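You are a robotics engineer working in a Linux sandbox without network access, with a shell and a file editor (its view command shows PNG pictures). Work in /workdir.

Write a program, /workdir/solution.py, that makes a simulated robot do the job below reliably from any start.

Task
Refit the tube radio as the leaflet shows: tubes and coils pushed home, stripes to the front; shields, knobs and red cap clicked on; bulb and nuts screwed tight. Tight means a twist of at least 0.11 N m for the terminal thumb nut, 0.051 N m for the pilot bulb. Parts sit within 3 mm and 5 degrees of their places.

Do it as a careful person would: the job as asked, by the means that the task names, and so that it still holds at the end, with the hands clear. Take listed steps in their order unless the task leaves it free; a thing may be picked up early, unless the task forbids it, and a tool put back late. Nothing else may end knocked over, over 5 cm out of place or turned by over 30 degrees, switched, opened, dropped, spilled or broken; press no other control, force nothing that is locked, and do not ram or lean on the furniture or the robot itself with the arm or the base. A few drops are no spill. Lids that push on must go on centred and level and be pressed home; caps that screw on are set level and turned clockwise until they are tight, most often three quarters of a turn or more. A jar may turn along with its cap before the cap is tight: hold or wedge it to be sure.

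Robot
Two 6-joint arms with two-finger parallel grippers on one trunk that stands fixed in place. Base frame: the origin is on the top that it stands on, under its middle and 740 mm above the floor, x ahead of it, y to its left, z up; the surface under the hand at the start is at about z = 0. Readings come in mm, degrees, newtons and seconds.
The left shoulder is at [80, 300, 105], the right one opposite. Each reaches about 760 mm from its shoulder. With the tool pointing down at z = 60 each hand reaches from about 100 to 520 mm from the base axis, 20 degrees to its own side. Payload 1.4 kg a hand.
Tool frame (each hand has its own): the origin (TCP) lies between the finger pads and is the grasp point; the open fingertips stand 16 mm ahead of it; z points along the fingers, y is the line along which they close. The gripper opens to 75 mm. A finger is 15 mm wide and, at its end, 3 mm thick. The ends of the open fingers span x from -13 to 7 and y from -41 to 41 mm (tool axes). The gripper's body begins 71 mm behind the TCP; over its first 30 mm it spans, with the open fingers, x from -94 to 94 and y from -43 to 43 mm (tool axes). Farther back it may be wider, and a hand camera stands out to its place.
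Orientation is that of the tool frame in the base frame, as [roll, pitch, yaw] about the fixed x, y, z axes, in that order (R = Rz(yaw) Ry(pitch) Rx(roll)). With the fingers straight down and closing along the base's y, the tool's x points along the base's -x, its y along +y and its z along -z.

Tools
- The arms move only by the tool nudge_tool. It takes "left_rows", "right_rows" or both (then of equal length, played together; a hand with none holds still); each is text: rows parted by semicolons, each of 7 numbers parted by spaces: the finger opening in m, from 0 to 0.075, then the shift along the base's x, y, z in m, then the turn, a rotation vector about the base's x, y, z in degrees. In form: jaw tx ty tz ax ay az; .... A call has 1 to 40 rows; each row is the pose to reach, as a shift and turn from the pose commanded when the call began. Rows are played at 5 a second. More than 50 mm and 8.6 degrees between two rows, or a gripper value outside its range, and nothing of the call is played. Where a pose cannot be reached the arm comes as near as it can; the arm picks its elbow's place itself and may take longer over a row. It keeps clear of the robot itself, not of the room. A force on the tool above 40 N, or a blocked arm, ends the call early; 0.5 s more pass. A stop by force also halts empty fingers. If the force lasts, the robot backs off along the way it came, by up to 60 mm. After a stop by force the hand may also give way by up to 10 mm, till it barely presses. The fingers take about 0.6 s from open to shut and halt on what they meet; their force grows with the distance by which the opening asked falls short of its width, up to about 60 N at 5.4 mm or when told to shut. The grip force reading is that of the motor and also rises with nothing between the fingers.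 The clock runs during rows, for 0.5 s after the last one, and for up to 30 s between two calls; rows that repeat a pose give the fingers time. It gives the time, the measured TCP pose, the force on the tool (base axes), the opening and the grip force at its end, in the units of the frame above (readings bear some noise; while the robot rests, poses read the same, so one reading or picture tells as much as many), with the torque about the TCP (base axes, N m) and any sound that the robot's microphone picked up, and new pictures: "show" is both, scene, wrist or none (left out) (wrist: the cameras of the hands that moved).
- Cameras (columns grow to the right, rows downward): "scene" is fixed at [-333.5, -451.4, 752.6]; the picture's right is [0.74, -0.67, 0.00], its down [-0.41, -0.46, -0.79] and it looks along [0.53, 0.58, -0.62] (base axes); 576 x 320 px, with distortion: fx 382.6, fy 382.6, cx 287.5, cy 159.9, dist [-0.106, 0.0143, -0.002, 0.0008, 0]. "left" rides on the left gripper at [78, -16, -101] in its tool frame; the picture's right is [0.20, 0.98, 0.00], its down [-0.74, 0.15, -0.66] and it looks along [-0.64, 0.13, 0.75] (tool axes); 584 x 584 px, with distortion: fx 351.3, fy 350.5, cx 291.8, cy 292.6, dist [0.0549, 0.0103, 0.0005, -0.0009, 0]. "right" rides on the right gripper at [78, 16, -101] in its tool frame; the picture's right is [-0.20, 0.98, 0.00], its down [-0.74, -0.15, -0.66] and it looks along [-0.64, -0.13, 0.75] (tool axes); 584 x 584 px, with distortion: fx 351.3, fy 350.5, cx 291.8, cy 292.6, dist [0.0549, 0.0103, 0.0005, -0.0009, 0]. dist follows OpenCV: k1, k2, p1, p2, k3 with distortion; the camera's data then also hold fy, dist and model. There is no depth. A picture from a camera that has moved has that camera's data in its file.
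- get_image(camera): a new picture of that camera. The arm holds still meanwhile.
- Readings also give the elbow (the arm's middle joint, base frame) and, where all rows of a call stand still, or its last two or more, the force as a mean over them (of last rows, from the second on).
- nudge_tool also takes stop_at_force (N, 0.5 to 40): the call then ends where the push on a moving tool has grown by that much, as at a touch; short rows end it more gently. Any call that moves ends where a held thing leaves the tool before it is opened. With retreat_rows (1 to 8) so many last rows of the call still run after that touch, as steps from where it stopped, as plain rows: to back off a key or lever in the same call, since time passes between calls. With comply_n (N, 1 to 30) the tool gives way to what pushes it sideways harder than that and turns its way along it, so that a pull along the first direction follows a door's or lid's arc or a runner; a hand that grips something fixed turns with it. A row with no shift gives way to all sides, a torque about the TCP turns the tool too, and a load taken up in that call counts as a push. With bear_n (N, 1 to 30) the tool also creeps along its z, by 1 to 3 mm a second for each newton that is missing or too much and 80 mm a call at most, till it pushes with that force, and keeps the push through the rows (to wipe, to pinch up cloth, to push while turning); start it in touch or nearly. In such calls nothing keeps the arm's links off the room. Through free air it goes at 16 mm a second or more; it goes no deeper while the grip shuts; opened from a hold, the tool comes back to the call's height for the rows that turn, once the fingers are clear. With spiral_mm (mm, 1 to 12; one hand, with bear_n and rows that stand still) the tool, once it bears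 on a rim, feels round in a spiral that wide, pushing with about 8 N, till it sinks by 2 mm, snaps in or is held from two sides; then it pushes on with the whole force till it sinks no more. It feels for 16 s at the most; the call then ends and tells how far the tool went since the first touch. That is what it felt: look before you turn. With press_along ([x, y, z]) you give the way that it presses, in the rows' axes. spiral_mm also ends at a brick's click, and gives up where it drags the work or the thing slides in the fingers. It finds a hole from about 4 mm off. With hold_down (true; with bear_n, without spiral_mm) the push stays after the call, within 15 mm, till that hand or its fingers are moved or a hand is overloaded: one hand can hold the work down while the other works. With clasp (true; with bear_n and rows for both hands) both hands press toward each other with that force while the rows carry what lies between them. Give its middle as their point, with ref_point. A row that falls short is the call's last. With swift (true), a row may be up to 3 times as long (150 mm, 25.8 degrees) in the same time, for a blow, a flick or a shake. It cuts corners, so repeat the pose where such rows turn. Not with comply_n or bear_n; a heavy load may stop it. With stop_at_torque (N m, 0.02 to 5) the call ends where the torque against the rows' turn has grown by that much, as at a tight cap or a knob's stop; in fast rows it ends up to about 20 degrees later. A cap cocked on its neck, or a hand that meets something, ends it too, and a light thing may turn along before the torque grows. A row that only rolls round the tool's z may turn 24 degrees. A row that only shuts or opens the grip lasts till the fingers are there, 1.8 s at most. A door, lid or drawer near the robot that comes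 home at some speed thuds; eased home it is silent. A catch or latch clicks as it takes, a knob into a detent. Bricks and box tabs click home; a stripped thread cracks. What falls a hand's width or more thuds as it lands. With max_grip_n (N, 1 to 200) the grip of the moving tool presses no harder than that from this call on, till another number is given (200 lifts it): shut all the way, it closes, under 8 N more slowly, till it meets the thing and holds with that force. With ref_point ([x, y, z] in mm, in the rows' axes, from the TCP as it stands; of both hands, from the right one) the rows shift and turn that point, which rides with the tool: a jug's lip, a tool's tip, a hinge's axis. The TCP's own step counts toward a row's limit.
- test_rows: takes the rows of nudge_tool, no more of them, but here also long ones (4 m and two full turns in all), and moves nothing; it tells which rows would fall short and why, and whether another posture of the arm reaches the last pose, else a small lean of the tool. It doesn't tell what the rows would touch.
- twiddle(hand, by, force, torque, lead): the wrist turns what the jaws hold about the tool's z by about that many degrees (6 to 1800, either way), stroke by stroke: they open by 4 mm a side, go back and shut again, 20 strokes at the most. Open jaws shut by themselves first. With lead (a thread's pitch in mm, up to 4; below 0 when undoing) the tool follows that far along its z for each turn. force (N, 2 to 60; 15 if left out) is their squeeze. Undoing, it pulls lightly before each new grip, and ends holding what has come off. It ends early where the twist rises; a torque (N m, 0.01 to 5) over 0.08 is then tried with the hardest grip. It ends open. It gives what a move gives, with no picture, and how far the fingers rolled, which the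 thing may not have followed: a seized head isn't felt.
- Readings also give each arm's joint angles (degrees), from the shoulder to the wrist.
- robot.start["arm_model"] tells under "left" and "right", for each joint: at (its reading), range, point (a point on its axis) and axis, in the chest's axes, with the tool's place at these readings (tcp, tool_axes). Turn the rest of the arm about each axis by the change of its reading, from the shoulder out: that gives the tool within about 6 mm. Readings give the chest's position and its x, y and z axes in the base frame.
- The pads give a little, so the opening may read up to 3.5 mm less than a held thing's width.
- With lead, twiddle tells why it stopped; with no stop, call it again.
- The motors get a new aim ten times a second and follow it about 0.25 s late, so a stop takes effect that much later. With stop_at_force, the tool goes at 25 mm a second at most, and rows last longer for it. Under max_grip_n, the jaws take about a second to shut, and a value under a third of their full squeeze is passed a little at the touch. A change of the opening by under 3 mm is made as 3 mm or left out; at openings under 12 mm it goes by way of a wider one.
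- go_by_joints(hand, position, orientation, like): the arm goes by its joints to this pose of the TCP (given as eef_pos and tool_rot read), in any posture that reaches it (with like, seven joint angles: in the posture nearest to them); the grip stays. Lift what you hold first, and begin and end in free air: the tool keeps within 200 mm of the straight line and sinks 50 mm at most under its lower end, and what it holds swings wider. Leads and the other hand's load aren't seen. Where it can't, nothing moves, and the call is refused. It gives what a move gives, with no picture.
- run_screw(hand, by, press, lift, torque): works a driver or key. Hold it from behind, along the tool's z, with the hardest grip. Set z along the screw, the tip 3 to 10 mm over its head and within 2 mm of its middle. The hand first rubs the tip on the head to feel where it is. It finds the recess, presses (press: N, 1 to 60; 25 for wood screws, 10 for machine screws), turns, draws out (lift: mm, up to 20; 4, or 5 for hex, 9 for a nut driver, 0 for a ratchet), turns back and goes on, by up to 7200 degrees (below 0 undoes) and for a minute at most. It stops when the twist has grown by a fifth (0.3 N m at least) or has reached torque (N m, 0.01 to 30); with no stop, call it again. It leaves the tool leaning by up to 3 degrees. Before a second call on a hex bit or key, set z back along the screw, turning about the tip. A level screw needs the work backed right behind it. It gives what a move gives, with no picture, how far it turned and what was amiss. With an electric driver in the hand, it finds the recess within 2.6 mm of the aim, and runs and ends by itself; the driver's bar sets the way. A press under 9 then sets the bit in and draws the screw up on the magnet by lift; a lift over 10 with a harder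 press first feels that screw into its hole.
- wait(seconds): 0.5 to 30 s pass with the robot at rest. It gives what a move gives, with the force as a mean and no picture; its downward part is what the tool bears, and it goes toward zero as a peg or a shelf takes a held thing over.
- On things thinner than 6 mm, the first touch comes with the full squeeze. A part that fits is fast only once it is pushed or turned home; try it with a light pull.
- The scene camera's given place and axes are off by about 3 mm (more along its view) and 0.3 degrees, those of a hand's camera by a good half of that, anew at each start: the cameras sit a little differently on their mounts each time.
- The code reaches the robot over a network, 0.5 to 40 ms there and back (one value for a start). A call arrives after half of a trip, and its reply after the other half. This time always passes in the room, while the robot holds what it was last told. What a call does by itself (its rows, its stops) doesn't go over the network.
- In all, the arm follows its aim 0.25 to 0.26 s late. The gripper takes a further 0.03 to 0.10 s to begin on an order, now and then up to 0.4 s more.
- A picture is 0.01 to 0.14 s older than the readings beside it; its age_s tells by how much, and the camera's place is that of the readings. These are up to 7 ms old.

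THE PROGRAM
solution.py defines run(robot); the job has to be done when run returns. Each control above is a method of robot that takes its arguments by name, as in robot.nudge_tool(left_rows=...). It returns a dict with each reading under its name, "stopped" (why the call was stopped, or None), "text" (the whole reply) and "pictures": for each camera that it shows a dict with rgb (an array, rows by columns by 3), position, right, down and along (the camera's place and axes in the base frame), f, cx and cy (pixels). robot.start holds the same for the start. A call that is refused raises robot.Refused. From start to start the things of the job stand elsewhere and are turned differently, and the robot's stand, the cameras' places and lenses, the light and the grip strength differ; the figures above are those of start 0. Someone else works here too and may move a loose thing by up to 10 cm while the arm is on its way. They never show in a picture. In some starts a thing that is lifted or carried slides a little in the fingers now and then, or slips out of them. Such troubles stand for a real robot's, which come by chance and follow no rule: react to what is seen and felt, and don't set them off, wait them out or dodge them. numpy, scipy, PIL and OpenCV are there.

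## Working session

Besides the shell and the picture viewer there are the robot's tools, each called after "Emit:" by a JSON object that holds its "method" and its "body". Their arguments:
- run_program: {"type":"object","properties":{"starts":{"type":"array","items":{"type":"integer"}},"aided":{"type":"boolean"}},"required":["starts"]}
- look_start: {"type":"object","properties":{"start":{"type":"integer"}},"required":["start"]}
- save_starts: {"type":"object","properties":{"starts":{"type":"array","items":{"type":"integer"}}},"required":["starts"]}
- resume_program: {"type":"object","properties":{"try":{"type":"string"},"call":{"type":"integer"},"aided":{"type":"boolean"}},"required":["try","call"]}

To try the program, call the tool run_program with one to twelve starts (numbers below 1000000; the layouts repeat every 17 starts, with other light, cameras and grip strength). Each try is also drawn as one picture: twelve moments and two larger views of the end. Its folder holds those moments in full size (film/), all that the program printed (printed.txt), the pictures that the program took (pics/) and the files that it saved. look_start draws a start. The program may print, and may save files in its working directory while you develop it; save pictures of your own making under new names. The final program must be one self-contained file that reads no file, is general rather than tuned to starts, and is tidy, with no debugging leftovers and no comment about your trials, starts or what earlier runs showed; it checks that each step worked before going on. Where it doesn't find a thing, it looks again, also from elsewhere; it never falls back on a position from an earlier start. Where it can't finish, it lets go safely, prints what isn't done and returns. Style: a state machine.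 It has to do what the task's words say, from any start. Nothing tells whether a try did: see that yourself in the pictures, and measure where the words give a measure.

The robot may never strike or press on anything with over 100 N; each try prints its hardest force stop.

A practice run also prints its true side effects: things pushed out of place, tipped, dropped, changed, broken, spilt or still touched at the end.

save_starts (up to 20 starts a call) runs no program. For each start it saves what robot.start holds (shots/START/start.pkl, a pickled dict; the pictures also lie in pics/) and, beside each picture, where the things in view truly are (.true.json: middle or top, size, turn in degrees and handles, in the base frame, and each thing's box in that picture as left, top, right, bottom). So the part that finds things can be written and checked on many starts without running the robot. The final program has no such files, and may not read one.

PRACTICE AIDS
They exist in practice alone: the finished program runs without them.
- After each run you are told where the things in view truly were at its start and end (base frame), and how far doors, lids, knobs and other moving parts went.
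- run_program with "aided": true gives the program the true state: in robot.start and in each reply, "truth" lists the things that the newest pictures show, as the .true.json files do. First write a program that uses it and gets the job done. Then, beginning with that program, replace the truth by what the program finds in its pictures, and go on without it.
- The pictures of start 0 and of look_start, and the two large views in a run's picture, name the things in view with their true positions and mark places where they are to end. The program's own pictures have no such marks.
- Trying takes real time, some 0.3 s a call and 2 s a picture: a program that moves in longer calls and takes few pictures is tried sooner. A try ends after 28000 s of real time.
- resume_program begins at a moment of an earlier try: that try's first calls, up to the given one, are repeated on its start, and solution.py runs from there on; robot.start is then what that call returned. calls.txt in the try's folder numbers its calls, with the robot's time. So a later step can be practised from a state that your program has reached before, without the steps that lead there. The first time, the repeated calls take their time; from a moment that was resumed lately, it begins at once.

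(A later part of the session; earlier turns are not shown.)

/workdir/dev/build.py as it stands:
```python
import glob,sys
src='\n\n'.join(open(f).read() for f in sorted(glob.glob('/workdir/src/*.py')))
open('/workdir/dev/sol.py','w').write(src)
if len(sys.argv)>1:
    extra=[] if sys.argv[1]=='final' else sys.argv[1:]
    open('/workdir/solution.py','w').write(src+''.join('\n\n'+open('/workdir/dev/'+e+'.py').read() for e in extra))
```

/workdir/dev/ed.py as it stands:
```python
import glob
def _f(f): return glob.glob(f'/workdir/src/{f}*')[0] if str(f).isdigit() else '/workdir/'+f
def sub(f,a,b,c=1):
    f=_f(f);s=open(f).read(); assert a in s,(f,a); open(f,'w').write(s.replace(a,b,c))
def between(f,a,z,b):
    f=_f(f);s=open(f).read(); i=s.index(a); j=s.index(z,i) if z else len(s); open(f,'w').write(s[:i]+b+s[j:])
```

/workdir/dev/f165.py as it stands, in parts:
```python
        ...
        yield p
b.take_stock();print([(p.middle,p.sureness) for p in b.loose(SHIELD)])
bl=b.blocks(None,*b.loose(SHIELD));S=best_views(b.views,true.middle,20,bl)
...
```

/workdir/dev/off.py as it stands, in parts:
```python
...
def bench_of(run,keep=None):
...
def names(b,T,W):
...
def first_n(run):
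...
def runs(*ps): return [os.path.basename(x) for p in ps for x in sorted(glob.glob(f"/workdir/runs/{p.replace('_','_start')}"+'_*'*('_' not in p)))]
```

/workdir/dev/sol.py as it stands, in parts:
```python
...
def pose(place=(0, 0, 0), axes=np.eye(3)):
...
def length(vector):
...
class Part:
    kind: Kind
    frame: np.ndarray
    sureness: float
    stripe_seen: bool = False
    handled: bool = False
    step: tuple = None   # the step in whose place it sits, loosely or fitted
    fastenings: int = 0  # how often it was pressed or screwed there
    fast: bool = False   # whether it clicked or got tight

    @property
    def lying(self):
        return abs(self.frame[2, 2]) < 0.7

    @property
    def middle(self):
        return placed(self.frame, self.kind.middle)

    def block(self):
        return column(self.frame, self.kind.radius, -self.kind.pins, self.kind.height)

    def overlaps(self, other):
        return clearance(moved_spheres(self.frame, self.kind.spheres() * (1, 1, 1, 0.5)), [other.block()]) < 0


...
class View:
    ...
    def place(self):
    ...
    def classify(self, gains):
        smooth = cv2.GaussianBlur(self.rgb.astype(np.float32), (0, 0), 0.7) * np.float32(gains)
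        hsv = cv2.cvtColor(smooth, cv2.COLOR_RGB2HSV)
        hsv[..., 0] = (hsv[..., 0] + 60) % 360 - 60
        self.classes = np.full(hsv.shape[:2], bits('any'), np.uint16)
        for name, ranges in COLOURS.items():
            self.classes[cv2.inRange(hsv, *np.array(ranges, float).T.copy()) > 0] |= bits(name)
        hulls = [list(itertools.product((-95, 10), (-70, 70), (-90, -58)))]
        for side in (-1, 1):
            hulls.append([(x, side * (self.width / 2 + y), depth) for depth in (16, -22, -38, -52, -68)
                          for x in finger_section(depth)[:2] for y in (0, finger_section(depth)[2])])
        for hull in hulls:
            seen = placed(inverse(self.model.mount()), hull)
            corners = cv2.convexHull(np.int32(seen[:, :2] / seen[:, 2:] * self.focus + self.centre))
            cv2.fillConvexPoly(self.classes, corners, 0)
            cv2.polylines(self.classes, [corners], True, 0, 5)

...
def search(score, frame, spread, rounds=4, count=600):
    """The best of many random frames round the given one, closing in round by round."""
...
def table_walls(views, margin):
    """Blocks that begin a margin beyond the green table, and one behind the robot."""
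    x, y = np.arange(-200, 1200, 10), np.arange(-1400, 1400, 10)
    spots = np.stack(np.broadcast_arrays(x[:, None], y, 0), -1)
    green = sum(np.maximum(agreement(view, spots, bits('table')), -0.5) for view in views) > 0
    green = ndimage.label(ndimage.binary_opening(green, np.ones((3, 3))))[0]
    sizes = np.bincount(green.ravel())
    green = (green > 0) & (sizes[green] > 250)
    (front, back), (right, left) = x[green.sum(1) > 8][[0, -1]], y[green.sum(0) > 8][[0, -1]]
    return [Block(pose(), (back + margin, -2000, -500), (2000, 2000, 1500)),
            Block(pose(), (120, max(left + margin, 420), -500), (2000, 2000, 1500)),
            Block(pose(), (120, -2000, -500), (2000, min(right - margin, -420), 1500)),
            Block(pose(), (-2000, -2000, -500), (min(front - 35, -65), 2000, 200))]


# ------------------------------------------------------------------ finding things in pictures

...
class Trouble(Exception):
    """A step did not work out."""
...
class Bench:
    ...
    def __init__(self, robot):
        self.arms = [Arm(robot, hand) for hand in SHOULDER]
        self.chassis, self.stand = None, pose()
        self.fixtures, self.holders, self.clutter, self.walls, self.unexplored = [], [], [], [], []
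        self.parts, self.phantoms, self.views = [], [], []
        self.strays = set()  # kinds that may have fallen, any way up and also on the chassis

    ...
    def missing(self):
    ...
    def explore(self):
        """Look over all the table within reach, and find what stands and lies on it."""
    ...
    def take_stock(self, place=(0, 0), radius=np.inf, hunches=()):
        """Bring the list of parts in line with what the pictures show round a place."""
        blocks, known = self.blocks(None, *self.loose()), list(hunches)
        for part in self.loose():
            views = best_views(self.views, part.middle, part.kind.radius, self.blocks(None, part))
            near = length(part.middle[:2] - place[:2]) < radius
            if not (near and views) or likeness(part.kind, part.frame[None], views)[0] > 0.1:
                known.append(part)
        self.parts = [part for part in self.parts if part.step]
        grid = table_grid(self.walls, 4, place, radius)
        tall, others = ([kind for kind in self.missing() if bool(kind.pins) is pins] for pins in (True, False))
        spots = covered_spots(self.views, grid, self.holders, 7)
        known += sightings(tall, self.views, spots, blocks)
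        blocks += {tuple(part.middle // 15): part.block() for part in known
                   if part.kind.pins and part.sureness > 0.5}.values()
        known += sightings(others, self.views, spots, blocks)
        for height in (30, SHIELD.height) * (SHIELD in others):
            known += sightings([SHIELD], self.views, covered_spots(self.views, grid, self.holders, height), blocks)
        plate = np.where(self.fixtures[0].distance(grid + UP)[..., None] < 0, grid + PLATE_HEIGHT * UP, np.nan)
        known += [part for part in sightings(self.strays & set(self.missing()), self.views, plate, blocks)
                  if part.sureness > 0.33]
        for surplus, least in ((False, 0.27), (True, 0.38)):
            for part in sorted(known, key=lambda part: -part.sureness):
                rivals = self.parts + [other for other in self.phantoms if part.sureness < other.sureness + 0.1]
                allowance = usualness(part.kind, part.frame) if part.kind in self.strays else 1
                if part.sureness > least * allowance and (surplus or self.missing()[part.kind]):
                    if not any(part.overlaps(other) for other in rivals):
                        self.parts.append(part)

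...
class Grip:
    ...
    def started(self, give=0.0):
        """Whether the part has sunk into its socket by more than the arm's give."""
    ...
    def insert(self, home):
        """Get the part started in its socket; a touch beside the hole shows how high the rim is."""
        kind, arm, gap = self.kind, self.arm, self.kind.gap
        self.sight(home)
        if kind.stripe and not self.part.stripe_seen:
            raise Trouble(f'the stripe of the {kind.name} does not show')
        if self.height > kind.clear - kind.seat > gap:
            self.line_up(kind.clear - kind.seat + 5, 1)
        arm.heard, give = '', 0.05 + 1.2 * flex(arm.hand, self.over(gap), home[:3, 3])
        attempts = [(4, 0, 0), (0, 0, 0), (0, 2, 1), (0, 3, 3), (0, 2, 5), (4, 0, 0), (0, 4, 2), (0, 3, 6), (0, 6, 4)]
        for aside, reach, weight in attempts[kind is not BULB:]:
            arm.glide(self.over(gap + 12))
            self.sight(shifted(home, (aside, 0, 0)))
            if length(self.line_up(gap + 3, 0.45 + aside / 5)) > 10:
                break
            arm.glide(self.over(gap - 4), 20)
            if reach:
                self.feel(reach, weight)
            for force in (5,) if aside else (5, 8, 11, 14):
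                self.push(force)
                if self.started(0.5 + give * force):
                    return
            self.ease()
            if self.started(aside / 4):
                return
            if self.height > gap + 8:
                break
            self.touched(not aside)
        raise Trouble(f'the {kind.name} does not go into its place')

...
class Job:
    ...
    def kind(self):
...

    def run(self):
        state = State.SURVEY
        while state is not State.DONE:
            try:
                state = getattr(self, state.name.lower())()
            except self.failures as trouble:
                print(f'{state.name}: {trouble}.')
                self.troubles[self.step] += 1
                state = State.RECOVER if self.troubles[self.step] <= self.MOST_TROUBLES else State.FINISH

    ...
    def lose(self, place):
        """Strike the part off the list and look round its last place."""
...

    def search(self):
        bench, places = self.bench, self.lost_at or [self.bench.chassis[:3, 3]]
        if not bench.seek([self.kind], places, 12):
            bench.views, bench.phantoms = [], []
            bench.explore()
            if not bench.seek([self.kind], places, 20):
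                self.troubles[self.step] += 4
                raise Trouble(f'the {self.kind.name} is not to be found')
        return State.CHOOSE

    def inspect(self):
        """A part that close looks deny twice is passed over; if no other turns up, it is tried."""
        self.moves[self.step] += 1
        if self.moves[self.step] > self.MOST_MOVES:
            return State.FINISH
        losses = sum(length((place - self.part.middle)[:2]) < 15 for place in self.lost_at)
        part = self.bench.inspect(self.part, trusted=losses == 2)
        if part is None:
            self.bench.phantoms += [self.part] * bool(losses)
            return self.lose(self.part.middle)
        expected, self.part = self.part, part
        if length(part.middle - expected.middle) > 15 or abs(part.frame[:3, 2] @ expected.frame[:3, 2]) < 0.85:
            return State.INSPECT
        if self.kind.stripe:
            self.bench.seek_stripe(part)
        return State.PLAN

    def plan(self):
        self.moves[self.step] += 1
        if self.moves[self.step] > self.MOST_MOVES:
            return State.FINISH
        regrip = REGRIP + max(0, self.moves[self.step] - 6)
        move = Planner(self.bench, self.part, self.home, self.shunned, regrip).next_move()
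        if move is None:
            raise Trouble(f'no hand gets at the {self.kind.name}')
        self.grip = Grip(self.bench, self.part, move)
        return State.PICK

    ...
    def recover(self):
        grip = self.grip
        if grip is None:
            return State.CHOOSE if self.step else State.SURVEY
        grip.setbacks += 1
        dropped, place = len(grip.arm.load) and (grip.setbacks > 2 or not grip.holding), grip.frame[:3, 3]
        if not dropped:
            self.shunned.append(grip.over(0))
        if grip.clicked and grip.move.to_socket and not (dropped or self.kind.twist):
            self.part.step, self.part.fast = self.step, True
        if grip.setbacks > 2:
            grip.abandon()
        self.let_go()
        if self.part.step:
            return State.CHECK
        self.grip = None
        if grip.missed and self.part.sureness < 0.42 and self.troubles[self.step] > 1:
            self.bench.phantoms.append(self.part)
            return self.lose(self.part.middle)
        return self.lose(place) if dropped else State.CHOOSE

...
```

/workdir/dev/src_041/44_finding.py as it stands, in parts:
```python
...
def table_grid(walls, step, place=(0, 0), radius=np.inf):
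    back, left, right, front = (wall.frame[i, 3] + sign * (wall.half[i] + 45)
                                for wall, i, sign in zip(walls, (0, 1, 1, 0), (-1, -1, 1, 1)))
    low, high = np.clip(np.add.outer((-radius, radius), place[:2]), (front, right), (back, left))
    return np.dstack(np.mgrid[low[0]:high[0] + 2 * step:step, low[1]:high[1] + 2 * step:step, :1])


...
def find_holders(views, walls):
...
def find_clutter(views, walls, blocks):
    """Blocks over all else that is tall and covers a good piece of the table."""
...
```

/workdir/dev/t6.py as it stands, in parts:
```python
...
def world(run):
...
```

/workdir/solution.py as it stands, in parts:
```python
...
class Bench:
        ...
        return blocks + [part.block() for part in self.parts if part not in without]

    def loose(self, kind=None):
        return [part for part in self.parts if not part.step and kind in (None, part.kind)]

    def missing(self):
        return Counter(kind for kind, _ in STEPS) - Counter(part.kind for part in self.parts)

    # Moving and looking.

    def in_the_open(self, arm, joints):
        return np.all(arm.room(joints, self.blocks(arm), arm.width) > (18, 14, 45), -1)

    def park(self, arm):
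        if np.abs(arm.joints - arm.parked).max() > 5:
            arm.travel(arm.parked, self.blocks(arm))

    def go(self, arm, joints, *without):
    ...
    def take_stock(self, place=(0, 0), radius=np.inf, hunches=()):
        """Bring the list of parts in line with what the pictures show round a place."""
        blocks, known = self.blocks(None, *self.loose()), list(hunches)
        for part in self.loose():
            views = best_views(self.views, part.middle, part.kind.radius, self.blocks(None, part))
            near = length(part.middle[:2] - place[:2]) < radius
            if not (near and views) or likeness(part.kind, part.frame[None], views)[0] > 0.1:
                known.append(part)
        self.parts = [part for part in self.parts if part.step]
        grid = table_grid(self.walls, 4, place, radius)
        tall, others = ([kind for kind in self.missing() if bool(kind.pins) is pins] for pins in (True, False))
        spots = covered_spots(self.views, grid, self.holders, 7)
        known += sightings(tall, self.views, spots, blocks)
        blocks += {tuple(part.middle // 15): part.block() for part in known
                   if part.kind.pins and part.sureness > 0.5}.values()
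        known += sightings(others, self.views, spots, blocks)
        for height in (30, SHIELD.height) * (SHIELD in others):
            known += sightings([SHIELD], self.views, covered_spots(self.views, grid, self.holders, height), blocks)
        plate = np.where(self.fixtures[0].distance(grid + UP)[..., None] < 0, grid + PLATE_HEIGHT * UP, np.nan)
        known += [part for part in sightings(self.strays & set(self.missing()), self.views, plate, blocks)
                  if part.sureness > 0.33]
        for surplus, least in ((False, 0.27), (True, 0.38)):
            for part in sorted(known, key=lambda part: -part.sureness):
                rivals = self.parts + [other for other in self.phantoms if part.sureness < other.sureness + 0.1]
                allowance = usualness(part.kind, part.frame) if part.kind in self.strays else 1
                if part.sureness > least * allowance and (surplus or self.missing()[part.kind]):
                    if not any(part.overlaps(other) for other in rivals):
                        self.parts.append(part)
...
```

View /workdir/pics/hv.png

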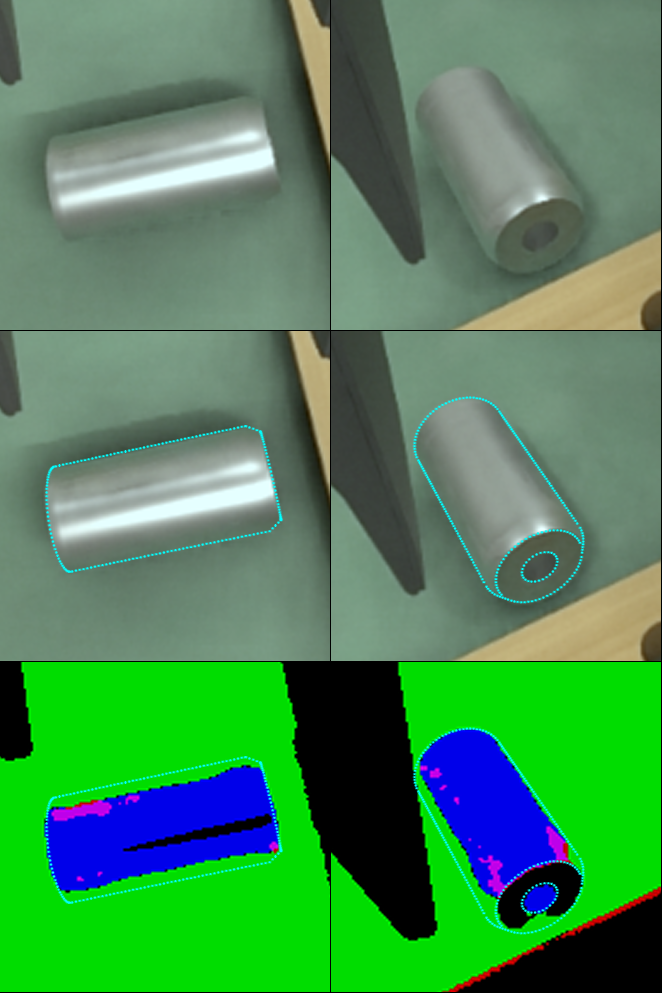

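```bash
cd /workdir/dev; export OMP_NUM_THREADS=1 OPENBLAS_NUM_THREADS=1; grep -n "walls" ../src/*.py | cut -c8-170; awk '/^MOVE pilot/{c++} c>=1' ../runs/042_start171/log.txt | grep -v "look\|stroke" | cut -c1-130 | awk '/^DONE 3/{exit} {print}' | head -150
```

```text
42_plate.py:59:def table_walls(views, margin):
44_finding.py:58:def table_grid(walls, step, place=(0, 0), radius=np.inf):
44_finding.py:60:                                for wall, i, sign in zip(walls, (0, 1, 1, 0), (-1, -1, 1, 1)))
44_finding.py:77:def find_holders(views, walls):
44_finding.py:78:    grid = table_grid(walls, 4)
44_finding.py:86:def find_clutter(views, walls, blocks):
44_finding.py:88:    grid = table_grid(walls, 8)
65_bench.py:9:        self.fixtures, self.holders, self.clutter, self.walls, self.unexplored = [], [], [], [], []
65_bench.py:18:        blocks = stand_blocks(self.stand) + self.fixtures + self.holders + self.clutter + self.walls
65_bench.py:97:        self.walls = table_walls(self.views, margin)
65_bench.py:100:            arm.parked = postures[max(0, np.sum(arm.room(postures, self.walls, 75)[:, 0] > 18) - 1)]
65_bench.py:130:                    if gaps_at(target, self.walls) > -100:
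65_bench.py:135:        self.holders = find_holders(self.views, self.walls)
65_bench.py:140:        self.clutter += find_clutter(self.views, self.walls, self.blocks() + filled)
65_bench.py:155:        grid = table_grid(self.walls, 4, place, radius)
65_bench.py:181:        grid, tried = table_grid(self.walls, 6), []
70_planning.py:126:                          gaps_at(spots, stand_blocks(self.bench.stand) + self.bench.walls, 200.0) - 30)
MOVE pilot bulb 768 cost 9.3 right pitch -48 [246.4 -132.8 7.5] -> [218. -48. 52.] True wider 0 cpu 0.2
 PICK  767.6 real 791 cpu 66
  refit 94 [-1. 0.3 -0.1 -0. 0. 0.] 0.79 False T[0.6 0.5 0.6] y73/164 t90/90
  refit 95 [0.3 -0.1 -0.1 -0. 0. -0.3] 0.80 False T[0.4 0.6 0.7] y73/164 t90/90
  close [0.3 0. -0.4 -0.1 0. 0.1] 13.3 trim [-0.7 -0.4 -0.9]
  meas 96 [0.2 0.1 0.2 -0. 0.2 -0.] 1.00/12 T[0.8 0.4 0.7] y15/146 t90/90 
 INSERT  782.8 real 801 cpu 66
  meas 97 [0. -0. 0. 0. 0. 0.] 0.89/11 T[-0.7 -0.1 -0.9] y-40/50 t1/0 
  plate [0.3 0.3 -0.4 -0. -0.2 -0.1]
  meas 98 [-0.1 0. -0.1 -0. -0.1 0.] 0.90/11 T[-1.2 0.1 -1.] y-40/50 t1/1 
  plate [0.7 -0. -0.3 -0. -0.2 -0.1]
  line [0.1 -0.5 0.7] trim [0.4 -1.1 -2.] 794
   push 5 [-2.7 -1.4 5. 0.1 0.3] [-0.5 1.2 4.6] 
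   push 3 [-3.2 -0.4 5.9 0.6 0.5] [-0.9 0.9 3.8] 
   push 1 [-3.3 -0.2 6.3 0.7 0.6] [-2.5 -0.6 1.1] 
  touched [-0. -0. 3.]
  meas 99 [-0.6 0.2 -0.4 -0. -0.3 0.] 0.96/12 T[-1.2 0.6 -3.5] y-40/50 t1/0 
  plate [0.8 0.2 -0.1 -0. -0.2 0.]
  line [-0.3 -0.1 -0.2] trim [-0.5 -0.4 -1.2] 807
   push 5 [-0.1 -0.5 7.7 0.1 -0.2] [0.7 -0.8 5.5] 
   push 8 [0. -0.6 6.9 0.1 -0.3] [1.7 0.4 7.3] 
   push 11 [0.4 -0.7 6.1 0.2 -0.4] [0.5 -0.6 10.8] 
   push 14 [0.5 -0.9 5.6 0.1 -0.3] [-0.6 0. 14.1] 
   push 3 [-0.3 0. 8.2 0.6 0.5] [2. -1. 4.6] 
   push 1 [-0.2 0.2 9. 0.7 0.5] [3. -0.5 2.3] 
  touched [0.2 -0.1 1.]
  meas 100 [-0.2 0.2 -0.1 -0.1 0.1 0.] 1.00/11 T[-2.4 -0.1 -5.1] y-40/50 t0/0 
  plate [1.3 0.2 -0.3 0. -0.2 -0.]
  line [0.2 -0.2 0.4] trim [-0.2 -0.2 -2.] 827
  feel 2 1 [0.1 -0.4 9.7]
   push 5 [0.3 -1. 8.4 0.4 0.3] [-3.5 -2.3 4.4] 
   push 8 [0.9 -0.8 7.6 0.4 0.1] [0.9 -0.8 7.7] 
   push 11 [0.8 -1.1 7. 0.3 0.] [2.1 0.6 12.7] 
   push 14 [0.6 -1.2 6.5 0.2 0.1] [1.9 -1.4 14.2] 
   push 3 [-0.2 -0.2 9. 0.5 0.6] [-0.7 -1.3 5.4] 
   push 1 [-0.4 0.1 9.9 0.8 0.6] [-0.8 -1. 1.1] 
  touched [0. -0. 0.1]
  meas 101 [-0.3 0.1 -0.2 -0. -0.1 0.] 0.82/9 T[-2.2 0.2 -4.9] y-40/50 t0/1 
  plate [0.5 0.2 -0.2 -0. -0.1 -0.]
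  line [-0.2 -0.1 0.2] trim [-0.3 -0.4 -4.] 854
  feel 3 3 [1.1 0.1 8.7]
   push 5 [1.2 -0.6 8.4 0.8 0.3] [3. -2.7 5.8] 
   push 8 [1.7 -0.8 7.3 0.6 0.2] [0.5 -0.6 9.6] 
   push 11 [1.6 -0.8 6.8 0.6 0.2] [1.7 -1.4 11.6] 
   push 14 [1.6 -1. 6.2 0.5 0.2] [0.8 -1.2 15.9] 
   push 3 [0.4 0. 8.9 0.9 0.9] [1.6 -2.7 5.1] 
   push 1 [0.6 0.3 9.7 1. 0.8] [1.1 -2.6 2.6] 
  touched [0. -0. 0.3]
  meas 102 [0.1 0.1 0.1 -0. 0.3 -0.] 0.90/9 T[-2.4 0.3 -6.] y-42/50 t0/1 
  plate [1. 0.2 -0.1 0. -0.2 0.]
  line [0.3 0.1 0.6] trim [-0.1 -0.8 -2.] 886
  feel 2 5 [0.7 -0.4 8.]
   push 5 [0.3 -0.2 8.7 0.4 0.9] [4.8 -0.4 5.7] 
   push 8 [0.4 -0.6 7.8 0.3 0.7] [1.3 0.9 8.1] 
   push 11 [0.4 -0.6 7.3 0.2 0.8] [-0.8 -0.4 10.] 
   push 14 [0.3 -1. 6.7 0.1 0.7] [0.5 -0.6 13.1] 
   push 3 [-0.6 0. 9.2 0.5 1.1] [0.6 -1.6 3.9] 
   push 1 [-0.2 0.2 10.2 0.6 1.1] [2.2 -1.8 2.3] 
  touched [-0. 0. -0.2]
  meas 103 [-0.3 0. -0.2 -0. -0. 0.] 0.87/10 T[-2.3 0.4 -5.7] y-54/50 t1/0 
  plate [1.1 0.2 0. 0. -0.2 -0.1]
  line [0.8 1.3 2.3] trim [4.7 4.5 7.7] 916
   push 5 [-2. -1.3 9.5 -1.8 -0.2] [-7. 0.2 0.5] 
   push 3 [-2.2 -1. 10.1 -1.7 -0.] [0.7 2.3 0.3] 
   push 1 [-2.4 -0.7 10.3 -1.7 0.1] [-1.9 -0.6 -2.5] 
  touched [-0. 0. -0.3]
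  meas 104 [0.2 0.1 0.2 -0. 0.4 -0.] 1.00/11 T[-3.8 0.2 -6.] y-53/52 t1/2 
  plate [2.4 -0. 0.1 0.1 -0.3 -0.2]
  line [-1.6 0.8 2.1] trim [-0.5 8. 16.] 934
  feel 4 2 [0.6 -0.4 10.2]
   push 5 [0.2 -0.8 10. -2.7 -1.5] [0.9 -0.7 0.5] 
   push 8 [0.3 -0.9 9.5 -2.7 -1.6] [0.2 -0.1 3.4] 
   push 11 [0. -1.3 8.1 -3. -1.6] [-4. -2. 4.7] 
   push 14 [0.9 -1.5 7.2 -2.7 -1.9] [-0.7 -0.8 9.8] 
   push 3 [-0.5 -0.2 10. -2.2 -1.4] [-1. -0.8 -2.9] 
   push 1 [-0.1 -0.2 10.4 -2.2 -1.5] [-2.7 -1.9 -6.2] 
  touched [-0. 0. -0.4]
  meas 105 [0.2 0.1 0.2 -0. 0.4 -0.] 1.00/11 T[-3.1 -0.1 -6.2] y-53/52 t1/4 
  plate [1.9 -0.2 -0.1 0. -0.2 0.1]
  line [-1. -0.2 2.1] trim [-5.9 8.9 16.] 969
  feel 3 6 [0.1 0.4 9.5]
   push 5 [-0.4 0.3 10. -2.4 -2.] [0.3 -2.6 1.] 
   push 8 [0. -0.2 9.4 -2.7 -2.3] [0.2 -3.1 2.9] 
   push 11 [-0.2 -0.6 8.3 -2.8 -2.4] [-0.3 -3.8 5.7] 
   push 14 [0.5 -0.6 7.4 -2.8 -2.6] [6.2 -2. 9.] 
   push 3 [-0.8 0.7 10.2 -2.3 -2.1] [2.3 -2.1 0.8] 
   push 1 [-0.6 0.7 10.7 -2.3 -2.] [-1.5 -2. -4.4] 
  touched [-0.1 0.1 -0.7]
  meas 106 [0.1 -0. 0.1 0. 0.4 -0.] 0.83/10 T[-1.8 -0.8 -5.7] y-52/51 t0/4 
  plate [0.8 1.1 0.5 0.2 -0.2 -0.1]
  line [-1.5 0.9 3.2] trim [-10. 10. 16.] 1001
  feel 6 4 [0.6 -0.1 8.4]
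   push 5 [0.7 -0.4 9. -2.5 -3.2] [5.1 -2.9 3.] 
   push 8 [0.6 -0.6 8.6 -2.7 -3.2] [4.8 -4.9 5.6] 
   push 11 [0.2 -0.7 7.6 -2.6 -3.1] [4.3 -3.8 7.5] 
   push 14 [0.3 -1.4 6.5 -2.9 -3.2] [2.6 -3.7 9.6] 
   push 3 [-0.4 0.1 9.1 -2.4 -2.8] [4.6 -4.5 1.3] 
   push 1 [0.4 0.2 9.6 -2.5 -3.] [8.1 -4.6 -1.4] 
  touched [0. -0. 0.4]
TROUBLE insert pilot bulb Trouble('the pilot bulb does not go into its place')
 RECOVER  1025.6 real 1076 cpu 69
  meas 107 [2.9 0.1 1.2 -0. 9. 0.] 1.00/16 T[3.5 5.5 -2.3] y23/162 t76/81 SLIP
  line [0.2 0.3 -0.8] trim [0. 0. 0.] 1035
 CHOOSE s7 1039.4 real 1088 cpu 70
 INSPECT  1039.4 real 1088 cpu 70
  stock +pilbul69 -pilbul71 missing []
  insp 109 0.71 (0.69, '[7.6 5.5 0.]', 'T[-0.7 1. 0.5] y-23/-85 t90/90')
 PLAN s8 1054.2 real 1099 cpu 71
MOVE pilot bulb 1062 cost 9.7 right pitch -60 [252.7 -127. 7.5] -> [218. -48. 52.] True wider 0 cpu 0.2
 PICK  1061.6 real 1103 cpu 71
  refit 110 [0. 0.2 -0. 0. 0. -1.7] 0.83 False T[-0.3 0.6 0.6] y-23/-87 t90/90
  refit 111 [-0.2 0. -0. -0. -0. 0.7] 0.81 False T[-0.3 0.7 0.6] y-23/-86 t90/90
  close [0.3 0. -0.6 -0. -0.2 0.] 13.3 trim [-0.1 0.9 -0.7]
  meas 112 [-0.1 0.2 0.1 -0.1 0. 0.] 0.89/17 T[0.7 0.5 0.1] y-23/166 t90/90 
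 INSERT  1075.0 real 1113 cpu 72
  meas 113 [0.1 0. 0.1 -0. 0.2 -0.] 0.78/15 T[-1.1 0.4 -0.4] y-83/20 t0/1 
  plate [0.6 -0.4 0.8 -0.4 -0.2 -0.1]
  meas 114 [-0.1 0. -0.1 0. -0.2 0.] 0.76/14 T[-0.7 0.3 -0.4] y-83/20 t1/0 
  plate [0.4 -0.3 0.7 -0.4 -0.1 -0.1]
  line [0.4 -0.6 -1.6] trim [0. 0. 0.] 1087
   push 5 [-2.6 -1.4 3.9 -0.5 -0.1] [2. 2.7 3.6] 
   push 3 [-2.7 -0.8 4.1 -0.1 -0.] [-1. -1. 4.4] 
   push 1 [-2.6 -0.5 4.5 0.4 -0.2] [-2.2 0.8 0.7] 
   push 3 [-2.7 -0.8 4.1 0.1 -0.1] [-1.7 1.8 3.3] 
   push 1 [-2.6 -0.5 4.5 0.4 -0.3] [-0.9 1.2 -1.3] 
 CHECK  1098.0 real 1136 cpu 72
  gauge 115 4.7 T[0. 0. 5.] y-85/-90 t0/0
 PLAN s9 1098.7 real 1137 cpu 72
MOVE pilot bulb 1099 cost 0.1 right pitch 0 [218. -48. 71.7] -> [218. -48. 56.7] True wider 0 cpu 0.1
 PICK  1098.7 real 1138 cpu 73
  refit 116 [-0.1 0.3 -0. 0. 0. 0.] 0.60 False T[0.1 -0.3 0.3] y-85/-90 t0/0
  refit 117 [0.8 -0.3 0. 0. 0. 0.] 0.60 False T[-0.8 -0.1 0.3] y-85/-90 t0/0
  close [0.1 0. 0.1 0. 0.1 0.] 13.3 trim [1. -0.1 -1.1]
 FASTEN  1110.8 real 1145 cpu 73
   push 3 [-0.6 0.4 3.2 0. 0.1] [-0.3 1.5 3.6] 
   push 1 [-0.7 0.2 3.4 0. 0.1] [-1.1 -0.9 0.7] 
 CHECK  1239.0 real 1252 cpu 73
  gauge 125 -0.8 T[0. 0. 0.] y-99/-90 t0/0
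```

```bash
cd /workdir/runs; python - <<'E'
import glob,re
for f in sorted(glob.glob('0[234]*_start*/log.txt')):
    if int(f[:3])<28: continue
    L=open(f).read()
    for m in re.finditer(r'^MOVE pilot bulb.*?pitch (-?\d+).* True wider.*?\n(.*?)(?=^ (?:CHECK|RECOVER|FASTEN|PLAN))',L,re.M|re.S) if 0 else []: pass
    blocks=re.split(r'^(?=MOVE )',L,flags=re.M)
    for b in blocks:
        if not b.startswith('MOVE pilot') or ' INSERT' not in b: continue
        p=re.search(r'pitch (-?\d+)',b).group(1);s=b[b.index(' INSERT'):];e=re.search(r'^ (CHECK|RECOVER|FASTEN)',s,re.M)
        if not e: continue
        end=e.group(1);g=re.search(r'gauge \d+ (\S+)',s[e.start():]);s=s[:e.start()]
        atts=s.split('  line ')[1:];o=[]
        for a in atts[:3]:
            ps=re.findall(r'push (\d+) \[(\S+) (\S+) (\S+)',a)
            if ps: o.append(f"{ps[0][3]}>({ps[-1][1]},{ps[-1][2]},{ps[-1][3]})")
        print(f[:3],f[9:-8],p,len(atts),' '.join(o),end[:3],g and g.group(1))
E
```

```text
028 68 75 2 9.1>(-0.,-0.,10.3) 4.>(0.7,0.6,5.) CHE 5.6
028 69 -48 1 4.6>(-2.6,-0.7,5.6) CHE 4.6
028 71 -60 2 7.5>(0.5,-0.4,8.7) 3.6>(-0.2,-0.4,4.2) CHE 5.9
028 73 -42 2 7.9>(0.1,1.,9.4) 2.9>(-1.2,0.2,4.7) CHE 3.1
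028 74 -48 2 6.5>(0.8,-0.2,8.3) 3.4>(0.1,-0.6,4.8) CHE 4.1
028 75 -42 2 8.6>(1.9,-2.2,10.3) 3.6>(0.4,-0.1,4.5) CHE 3.2
028 76 75 1 4.2>(-1.9,-1.,5.3) CHE 5.3
028 82 60 2 8.5>(0.7,1.6,9.9) 3.8>(-0.1,-0.2,4.8) CHE 5.3
028 87 -48 2 7.9>(2.4,-0.5,9.7) 3.6>(0.8,-1.1,4.7) CHE 4.2
033 100 60 2 9.>(0.9,0.3,10.1) 4.2>(0.7,0.,4.9) CHE 5.2
033 101 -54 2 9.8>(2.2,-1.1,11.) 4.3>(0.4,-1.,5.1) CHE 5.5
033 104 -60 2 8.>(1.7,-0.1,9.6) 3.3>(0.3,-0.3,4.5) CHE 4.7
033 86 -48 1 4.2>(-3.7,-0.4,4.9) CHE 6.0
033 91 -42 1 0.7>(-2.9,0.7,2.3) CHE 0.4
033 92 -42 2 8.5>(2.5,-0.7,9.8) 3.8>(0.6,0.,4.9) CHE 3.3
033 93 75 2 9.>(1.2,0.1,10.3) 4.1>(0.4,0.5,5.3) CHE 5.7
033 95 -54 2 7.6>(0.6,1.8,9.3) 3.5>(0.1,0.,4.8) CHE 5.1
033 97 -42 2 8.7>(1.,-0.6,10.2) 4.>(0.1,0.,5.1) CHE 3.1
033 99 75 2 6.2>(-0.8,1.6,6.9) 6.2>(1.1,2.5,4.7) CHE 4.7
036 119 75 2 9.4>(0.7,1.5,10.7) 4.4>(0.9,0.8,5.6) CHE 6.1
036 122 -60 2 7.3>(-0.,1.6,8.2) 3.5>(-0.1,-0.,4.5) CHE 3.9
036 123 75 2 9.1>(0.1,0.6,10.1) 4.4>(-0.6,-0.1,5.) CHE 5.5
036 124 60 2 8.4>(0.6,1.7,9.7) 3.4>(-0.4,-0.3,4.8) CHE 5.3
036 128 -42 2 6.2>(-1.3,-0.1,8.1) 3.3>(-0.8,0.2,4.8) CHE 8.3
036 130 -54 2 7.7>(1.,1.6,9.2) 3.9>(0.4,-0.3,5.2) CHE 3.3
036 131 -42 2 7.>(-0.5,1.,8.3) 3.1>(-0.2,0.2,4.6) CHE 6.8
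036 132 60 2 8.7>(-0.1,2.8,10.2) 4.>(0.1,-0.5,5.1) CHE 5.3
036 134 60 2 8.9>(0.9,0.7,9.7) 4.>(-0.6,0.6,5.1) CHE 5.1
036 140 75 2 8.8>(-0.4,-2.5,9.7) 3.8>(0.3,-0.7,4.4) CHE 5.4
039 147 -54 2 11.4>(1.8,-0.3,12.6) 4.7>(-0.5,-0.3,6.) CHE 3.5
042 165 -42 2 6.>(0.9,-0.2,7.2) 3.7>(0.5,0.,4.8) CHE 4.7
042 166 60 2 9.2>(-0.1,2.3,9.9) 4.7>(-0.4,-0.7,5.1) CHE 5.4
042 168 60 2 8.9>(3.,-0.,9.9) 4.3>(0.8,-0.3,5.2) CHE 5.2
042 171 -48 9 5.>(-3.3,-0.2,6.3) 7.7>(-0.2,0.2,9.) 8.4>(-0.4,0.1,9.9) REC None
042 171 -60 1 3.9>(-2.6,-0.5,4.5) CHE 4.7
```

```bash
cd /workdir/dev; export OMP_NUM_THREADS=1 OPENBLAS_NUM_THREADS=1; python - <<'E'
from ed import *
sub(80,"""            if self.started(aside / 4):
""","""            off_centre = length((self.frame - self.target)[:2, 3] + (aside, 0))
            if self.started(aside / 4) or aside and self.height + off_centre < gap - 1.2:
""")
sub(42,'''def table_walls(views, margin):
    """Blocks that begin a margin beyond the green table, and one behind the robot."""
''','''def find_table(views):
    """The least x and y, and the greatest, of the green table."""
''')
sub(42,'''y[green.sum(0) > 8][[0, -1]]
    return [Block''','''y[green.sum(0) > 8][[0, -1]]
    return np.array([(min(front, -30), min(right, -395)), (back, max(left, 395))])


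def table_walls(table, margin):
    """Blocks that begin a margin beyond the table, and one behind the robot."""
    (front, right), (back, left) = table
    return [Block''')
sub(42,"(min(front - 35, -65), 2000, 200)","(front - 35, 2000, 200)")
between(44,"def table_grid","    return np.dstack",'''def table_grid(table, step, place=(0, 0), radius=np.inf):
    low, high = np.clip(np.add.outer((-radius, radius), place[:2]), table[0] + (10, 20), table[1] - 20)
''')
sub(44,"def find_holders(views, walls):\n    grid = table_grid(walls, 4)","def find_holders(views, table):\n    grid = table_grid(table, 4)")
sub(44,"def find_clutter(views, walls, blocks)","def find_clutter(views, table, blocks)")
sub(44,"table_grid(walls, 8)","table_grid(table, 8)")
sub(65,"self.chassis, self.stand = None, pose()","self.chassis, self.table, self.stand = None, None, pose()")
sub(65,"        self.walls = table_walls(self.views, margin)","        self.table = find_table(self.views)\n        self.walls = table_walls(self.table, margin)")
sub(65,"find_holders(self.views, self.walls)","find_holders(self.views, self.table)")
sub(65,"find_clutter(self.views, self.walls,","find_clutter(self.views, self.table,")
sub(65,"table_grid(self.walls,","table_grid(self.table,",2)
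sub(65,"""        for surplus, least in""","""        known = [part for part in known if np.all(np.clip(part.middle[:2], *self.table) == part.middle[:2])]
        for surplus, least in""")
sub(40,"""        hsv = cv2.cvtColor(smooth, cv2.COLOR_RGB2HSV)""","""        white = np.float32(255 * min(gains))  # keeps glare free of a tint
        hsv = cv2.cvtColor(np.minimum(smooth, white), cv2.COLOR_RGB2HSV)""")
E
grep -n "table" ../src/44_finding.py | head -20; python build.py; sed -i 's/^b.take_stock()/b.table=np.array([(-50,-470),(740,900)]);b.take_stock()/' f165.py; python f165.py 32 | sort -u | grep "^\[" | cut -c1-200
```

```text
3:def on_table(shift, turn, height=0.0, tilt=0.0):
21:    table = np.r_[sheet(along, 0) - (10, 0, 0), sheet(ends * 222, up)]
22:    colours = np.repeat([bits(LIGHT), bits('table wood')], [len(paper), len(table)])
28:        points = spotted(frames, np.r_[paper, table])
32:        edges = joined([stroke(*sheet(ends * 210, 0), -UP, LIGHT, 'table', 60)]
36:    frames = np.array([search(score, chassis @ pose((x, 0, -PLATE_HEIGHT)), on_table(1, 1) * (15, 70, 5), 5, 200)
41:    frame = match_edges(views, contour, frames[np.argmax(scores)], on_table(8, 2), (10, 6, 4), 4).frame
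58:def table_grid(table, step, place=(0, 0), radius=np.inf):
59:    low, high = np.clip(np.add.outer((-radius, radius), place[:2]), table[0] + (10, 20), table[1] - 20)
75:def find_holders(views, table):
76:    grid = table_grid(table, 4)
79:    wood &= colour_share(views, grid + HOLDER_HEIGHT * UP, bits('table')) < 0.25
84:def find_clutter(views, table, blocks):
85:    """Blocks over all else that is tall and covers a good piece of the table."""
86:    grid = table_grid(table, 8)
87:    low = colour_share(views, grid, bits('table'), 1000) < 0.45
91:        tall[tall] = colour_share(views, grid[tall] + height * UP, bits('table'), 1000, blocks) < most
121:        apart = 0.5 * (outside & colours == 0) + 0.5 * (outside & bits('table wood') > 0)
166:    edges = [match_part(kind, frame, [view], on_table(1.5, 1, 1), (4, 2), blocks).share for view in views]
174:                   on_table(shift, 10 * lying), 3, 40) @ back
[ 514.2 -157.2   19.7] [-1. -0.  0.] 0.37372099413123877 [(2617, 0.56, 0.45), (2718, 0.45, 0.68)]
[ 514.8 -157.5   19.7] [1. 0. 0.] 0.34789603595990176 [(2617, 0.71, 0.48), (2718, 0.42, 0.49)]
[ 515.2 -156.    19.7] [ 1. -0.  0.]
[(51.6, array([1. , 1.1, 1.1])), (51.3, array([0.9, 1.1, 1.1]))] [(array([  765., -2000.,  -500.]), array([2000., 2000., 1500.])), (array([ 120.,  925., -500.]), array([2000., 2000., 1500.])), (array(
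[(array([ 514.2, -157.2,   19.7]), np.float64(0.37417138282185103))]
```

```bash
cd /workdir/runs; python - <<'E'
import glob,re,collections
S=collections.defaultdict(list);I=collections.defaultdict(list)
for f in sorted(glob.glob('0[34]*_start*/log.txt')):
    if int(f[:3]) not in (33,36,39,42): continue
    L=open(f).read();st=re.findall(r'^  stock (.*)',L,re.M)
    for k,s in re.findall(r'\+([a-z]+)(\d+)(?![\d!])',st[0]): S[k].append(int(s))
    for l in st[1:]:
        for k,s in re.findall(r'\+([a-z]+)(\d+)(?![\d!])',l): I[k].append(int(s))
for k in S: print(k,len(S[k]),sorted(S[k])[:9],'median',sorted(S[k])[len(S[k])//2],'| close',sorted(I[k])[:9])
E
sed -n 1,30p ../dev/fake.py
```

```text
pilbul 25 [34, 64, 67, 68, 69, 71, 72, 73, 73] median 75 | close [69, 69, 71, 73, 74, 76, 77, 77, 77]
smakno 50 [28, 48, 51, 52, 53, 54, 54, 56, 57] median 72 | close [57, 60, 61, 65, 66, 66, 67, 67, 68]
larkno 24 [55, 66, 68, 71, 73, 74, 75, 76, 76] median 79 | close [59, 66, 70, 74, 74, 75, 77, 77, 77]
redcap 25 [42, 54, 69, 69, 69, 70, 70, 71, 71] median 73 | close [55, 59, 62, 65, 65, 66, 66, 67, 67]
blucoi 25 [54, 65, 66, 66, 66, 67, 67, 68, 69] median 69 | close [51, 63, 63, 64, 64, 65, 65, 66, 66]
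thunut 50 [38, 43, 51, 54, 56, 56, 57, 59, 60] median 73 | close [32, 49, 50, 54, 55, 64, 64, 67, 67]
slitub 50 [51, 55, 56, 59, 60, 63, 63, 63, 64] median 66 | close [57, 57, 57, 58, 59, 59, 59, 59, 59]
yelcoi 25 [60, 61, 62, 63, 63, 65, 65, 68, 69] median 71 | close [54, 58, 60, 61, 62, 62, 62, 67, 67]
redcoi 25 [58, 60, 60, 62, 63, 63, 64, 64, 64] median 67 | close [63, 63, 64, 64, 65, 65, 65, 65, 66]
rectub 25 [46, 47, 49, 52, 52, 52, 53, 55, 55] median 57 | close [41, 44, 46, 46, 46, 47, 47, 48, 49]
powtub 50 [45, 48, 48, 49, 50, 50, 51, 51, 52] median 59 | close [34, 43, 44, 45, 49, 50, 50, 50, 50]
tubshi 49 [33, 34, 39, 39, 40, 41, 43, 43, 43] median 52 | close [36, 36, 37, 38, 39, 39, 40, 41, 41]
import pickle,sys,runpy,time,os,numpy as np
from scipy.spatial.transform import Rotation as Ro
sys.path.insert(0,'/workdir/dev');import lay
class Fake:
    class Refused(Exception): pass
    def __init__(s,n):
        s.start=pickle.load(open(f'/workdir/shots/{n}/start.pkl','rb'));s.start['truth']=lay.things(n);s.r=dict(s.start);s.r['stopped']=None
    def nudge_tool(s,**k):
        r=s.r=dict(s.r)
        for h in ('left','right'):
            if h+'_rows' in k:
                a=np.array([[float(v) for v in x.split()] for x in k[h+'_rows'].split(';')]);m=3 if k.get('swift') else 1
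                b=np.r_[a[:1]*0,a];R=Ro.from_rotvec(b[:,4:],degrees=True)
                assert len(a)<=40 and np.linalg.norm(np.diff(b[:,1:4],axis=0),axis=1).max()<.05*m and np.degrees((R[1:]*R[:-1].inv()).magnitude().max())<8.6*m
                r[h+'_eef_pos']=np.array(r[h+'_eef_pos'])+a[-1,1:4]*1000;r[h+'_tool_rot']=(R[-1]*Ro.from_euler('xyz',r[h+'_tool_rot'],degrees=True)).as_euler('xyz',degrees=True);r[h+'_width']=a[-1,0]*1000;r['clock']+=.5+.2*len(a)
        return r
if __name__=='__main__':
    os.makedirs('/tmp/f',exist_ok=True);os.chdir('/tmp/f');t=time.time();runpy.run_path('/workdir/solution.py')['run'](Fake(int(sys.argv[1])));print('cpu',time.time()-t)
```

```bash
cd /workdir/dev; export OMP_NUM_THREADS=1 OPENBLAS_NUM_THREADS=1; python - <<'E'
from ed import *
sub(90,"""        if move is None:
            raise Trouble(f'no hand gets""","""        if move is None and self.doubtful:
            return self.dismiss()
        if move is None:
            raise Trouble(f'no hand gets""")
sub(90,"""        if grip.missed and self.part.sureness < 0.42 and self.troubles[self.step] > 1:
            self.bench.phantoms.append(self.part)
            return self.lose(self.part.middle)
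""","""        if grip.missed and self.doubtful:
            return self.dismiss()
""")
sub(90,"""            self.bench.phantoms += [self.part] * bool(losses)
            return self.lose(self.part.middle)
""","""            return self.dismiss() if losses else self.lose(self.part.middle)
""")
sub(90,"""    def search(self):""","""    def dismiss(self):
        \"\"\"Take the part for a trick of the eye from now on.\"\"\"
        self.bench.phantoms.append(self.part)
        return self.lose(self.part.middle)

    def search(self):""")
sub(90,"""    def run(self):
        state""","""    @property
    def doubtful(self):
        return self.part.sureness < 0.42 and self.troubles[self.step] > 1 and not self.part.step

    def run(self):
        state""")
E
python build.py; cat > c4.py <<'E'
from off import *
S=[];_s=sol.sightings
def s_(*a):
    for p in _s(*a): S.append(p);yield p
sol.sightings=s_
for run in runs(*sys.argv[1:]):
    S.clear();N=first_n(run);C,T,W=world(run);b=bench_of(run,lambda i,d:i<=N);t=time.time();b.explore()
    ph={}
    for p in S:
        if p.sureness>.24 and not any(p.overlaps(o) for o in b.parts):
            k=(p.kind.name,tuple((p.middle[:2]/40).round()))
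            if k not in ph or ph[k].sureness<p.sureness: ph[k]=p
    on=[p for p in ph.values() if np.all(np.clip(p.middle[:2],*b.table)==p.middle[:2])]
    print(run[:3],run[9:],(b.table-W[:2,3]).round().ravel().astype(int).tolist(),[k.name for k in b.missing()],names(b,T,W),'| off',len(ph)-len(on),'on',*[f'{p.kind.name}{p.sureness*100:.0f}{(p.middle-W[:3,3]).round().astype(int).tolist()}'.replace(' ','') for p in on],flush=True)
E
(python c4.py 033 040 > /tmp/a.txt 2>&1 &) ; timeout 560 python c4.py 036 039 042 > /tmp/b.txt 2>&1; sleep 10; cat /tmp/a.txt /tmp/b.txt
```

```text
033 100 [-63, -478, 737, 892] [] potu50 tush48 tush45 | off 5 on
033 101 [-55, -428, 735, 952] [] retu47 tush39 | off 0 on
033 104 [-55, -526, 735, 844] []  | off 0 on
033 86 [-119, -578, 681, 792] []  | off 1 on slimtube25[452,6,44] rectifiertube26[452,5,57] largeknob25[390,213,18] tubeshield36[-117,-462,20]
033 91 [-61, -928, 739, 442] [] tush44 | off 0 on
033 92 [-57, -728, 733, 642] [] tush49 tush34 | off 1 on
033 93 [-57, -530, 733, 850] [] tush42 | off 1 on tubeshield25[350,844,20]
033 95 [-57, -572, 733, 798] [] smkn29 | off 3 on
033 97 [-61, -478, 729, 902] ['tube shield']  | off 0 on slimtube29[608,695,14] rectifiertube28[365,807,20] rectifiertube25[345,807,20] rectifiertube26[567,-161,20] redcap31[608,698,13] largeknob36[605,680,18] largeknob25[483,-169,10]
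033 99 [-109, -578, 681, 792] [] tush47 tush43 | off 2 on tubeshield25[379,461,41]
040 159 [-49, -928, 731, 442] [] lakn48 tush42 tush39 lakn41!1069[687.380.18.] lakn41!1033[653.361.18.] | off 0 on powertube25[648,385,56] redcap25[681,404,20] largeknob26[640,392,10] largeknob31[642,394,18] smallknob29[689,403,12] smallknob32[645,376,12]
040 160 [-57, -728, 733, 642] [] tush31!62[166.-493.20.] | off 2 on
036 119 [-55, -426, 735, 944] []  | off 0 on
036 122 [-57, -726, 733, 644] [] potu45 | off 2 on rectifiertube25[459,9,57]
036 123 [-57, -722, 733, 638] [] tush45 thnu40 | off 1 on
036 124 [-57, -426, 733, 944] []  | off 2 on rectifiertube26[517,114,57] largeknob24[441,357,18]
036 128 [-63, -439, 737, 946] [] potu49 tush49 | off 2 on rectifiertube27[511,140,57]
036 130 [-57, -924, 733, 446] ['large knob'] tush50 potu48 tush34!59[153.-509.20.] | off 1 on slimtube27[406,-781,14] largeknob25[406,-760,18]
036 131 [-61, -478, 729, 902] [] tush32!63[527.-165.20.] | off 1 on tubeshield27[511,38,41]
036 132 [-57, -726, 733, 644] [] tush44 | off 0 on tubeshield25[506,-230,41]
036 134 [-63, -478, 737, 892] [] tush46 | off 2 on slimtube24[630,771,44] largeknob30[613,813,18] largeknob30[642,782,18] largeknob24[648,790,10]
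036 140 [-57, -724, 733, 646] [] thnu36 | off 2 on
039 147 [-57, -922, 733, 438] [] reca46 tush43!60[481.-683.20.] | off 1 on
042 165 [-59, -480, 731, 890] [] tush38!62[515.-156.20.] | off 0 on
```

```bash
cd /workdir/dev; export OMP_NUM_THREADS=1 OPENBLAS_NUM_THREADS=1; pkill -f c4.py; python - <<'E'
from ed import *
sub(65,"""        known = [part for part in known if np.all(np.clip(part.middle[:2], *self.table) == part.middle[:2])]
""","")
sub(65,"for part in sorted(known, key=lambda part: -part.sureness):","for part in sorted(filter(self.bears, known), key=lambda part: -part.sureness):")
sub(65,"""    # Moving and looking.
""",'''    def bears(self, part):
        """Whether a part is far enough from the table's edges to rest there."""
        return np.min([part.middle[:2] - self.table[0], self.table[1] - part.middle[:2]]) > part.kind.radius / 2

    # Moving and looking.
''')
E
python build.py final; python c4.py 033_86 042_171; cd ..; awk 'length>120' solution.py | wc -l; cp solution.py dev/final_043.py; cp -r src dev/src_043
```

```text
033 86 [-119, -578, 681, 792] []  | off 1 on slimtube25[452,6,44] rectifiertube26[452,5,57] largeknob25[390,213,18] tubeshield36[-117,-462,20]
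042 171 [-111, -580, 689, 800] [] smkn48 retu46 tush43 | off 0 on
0
```

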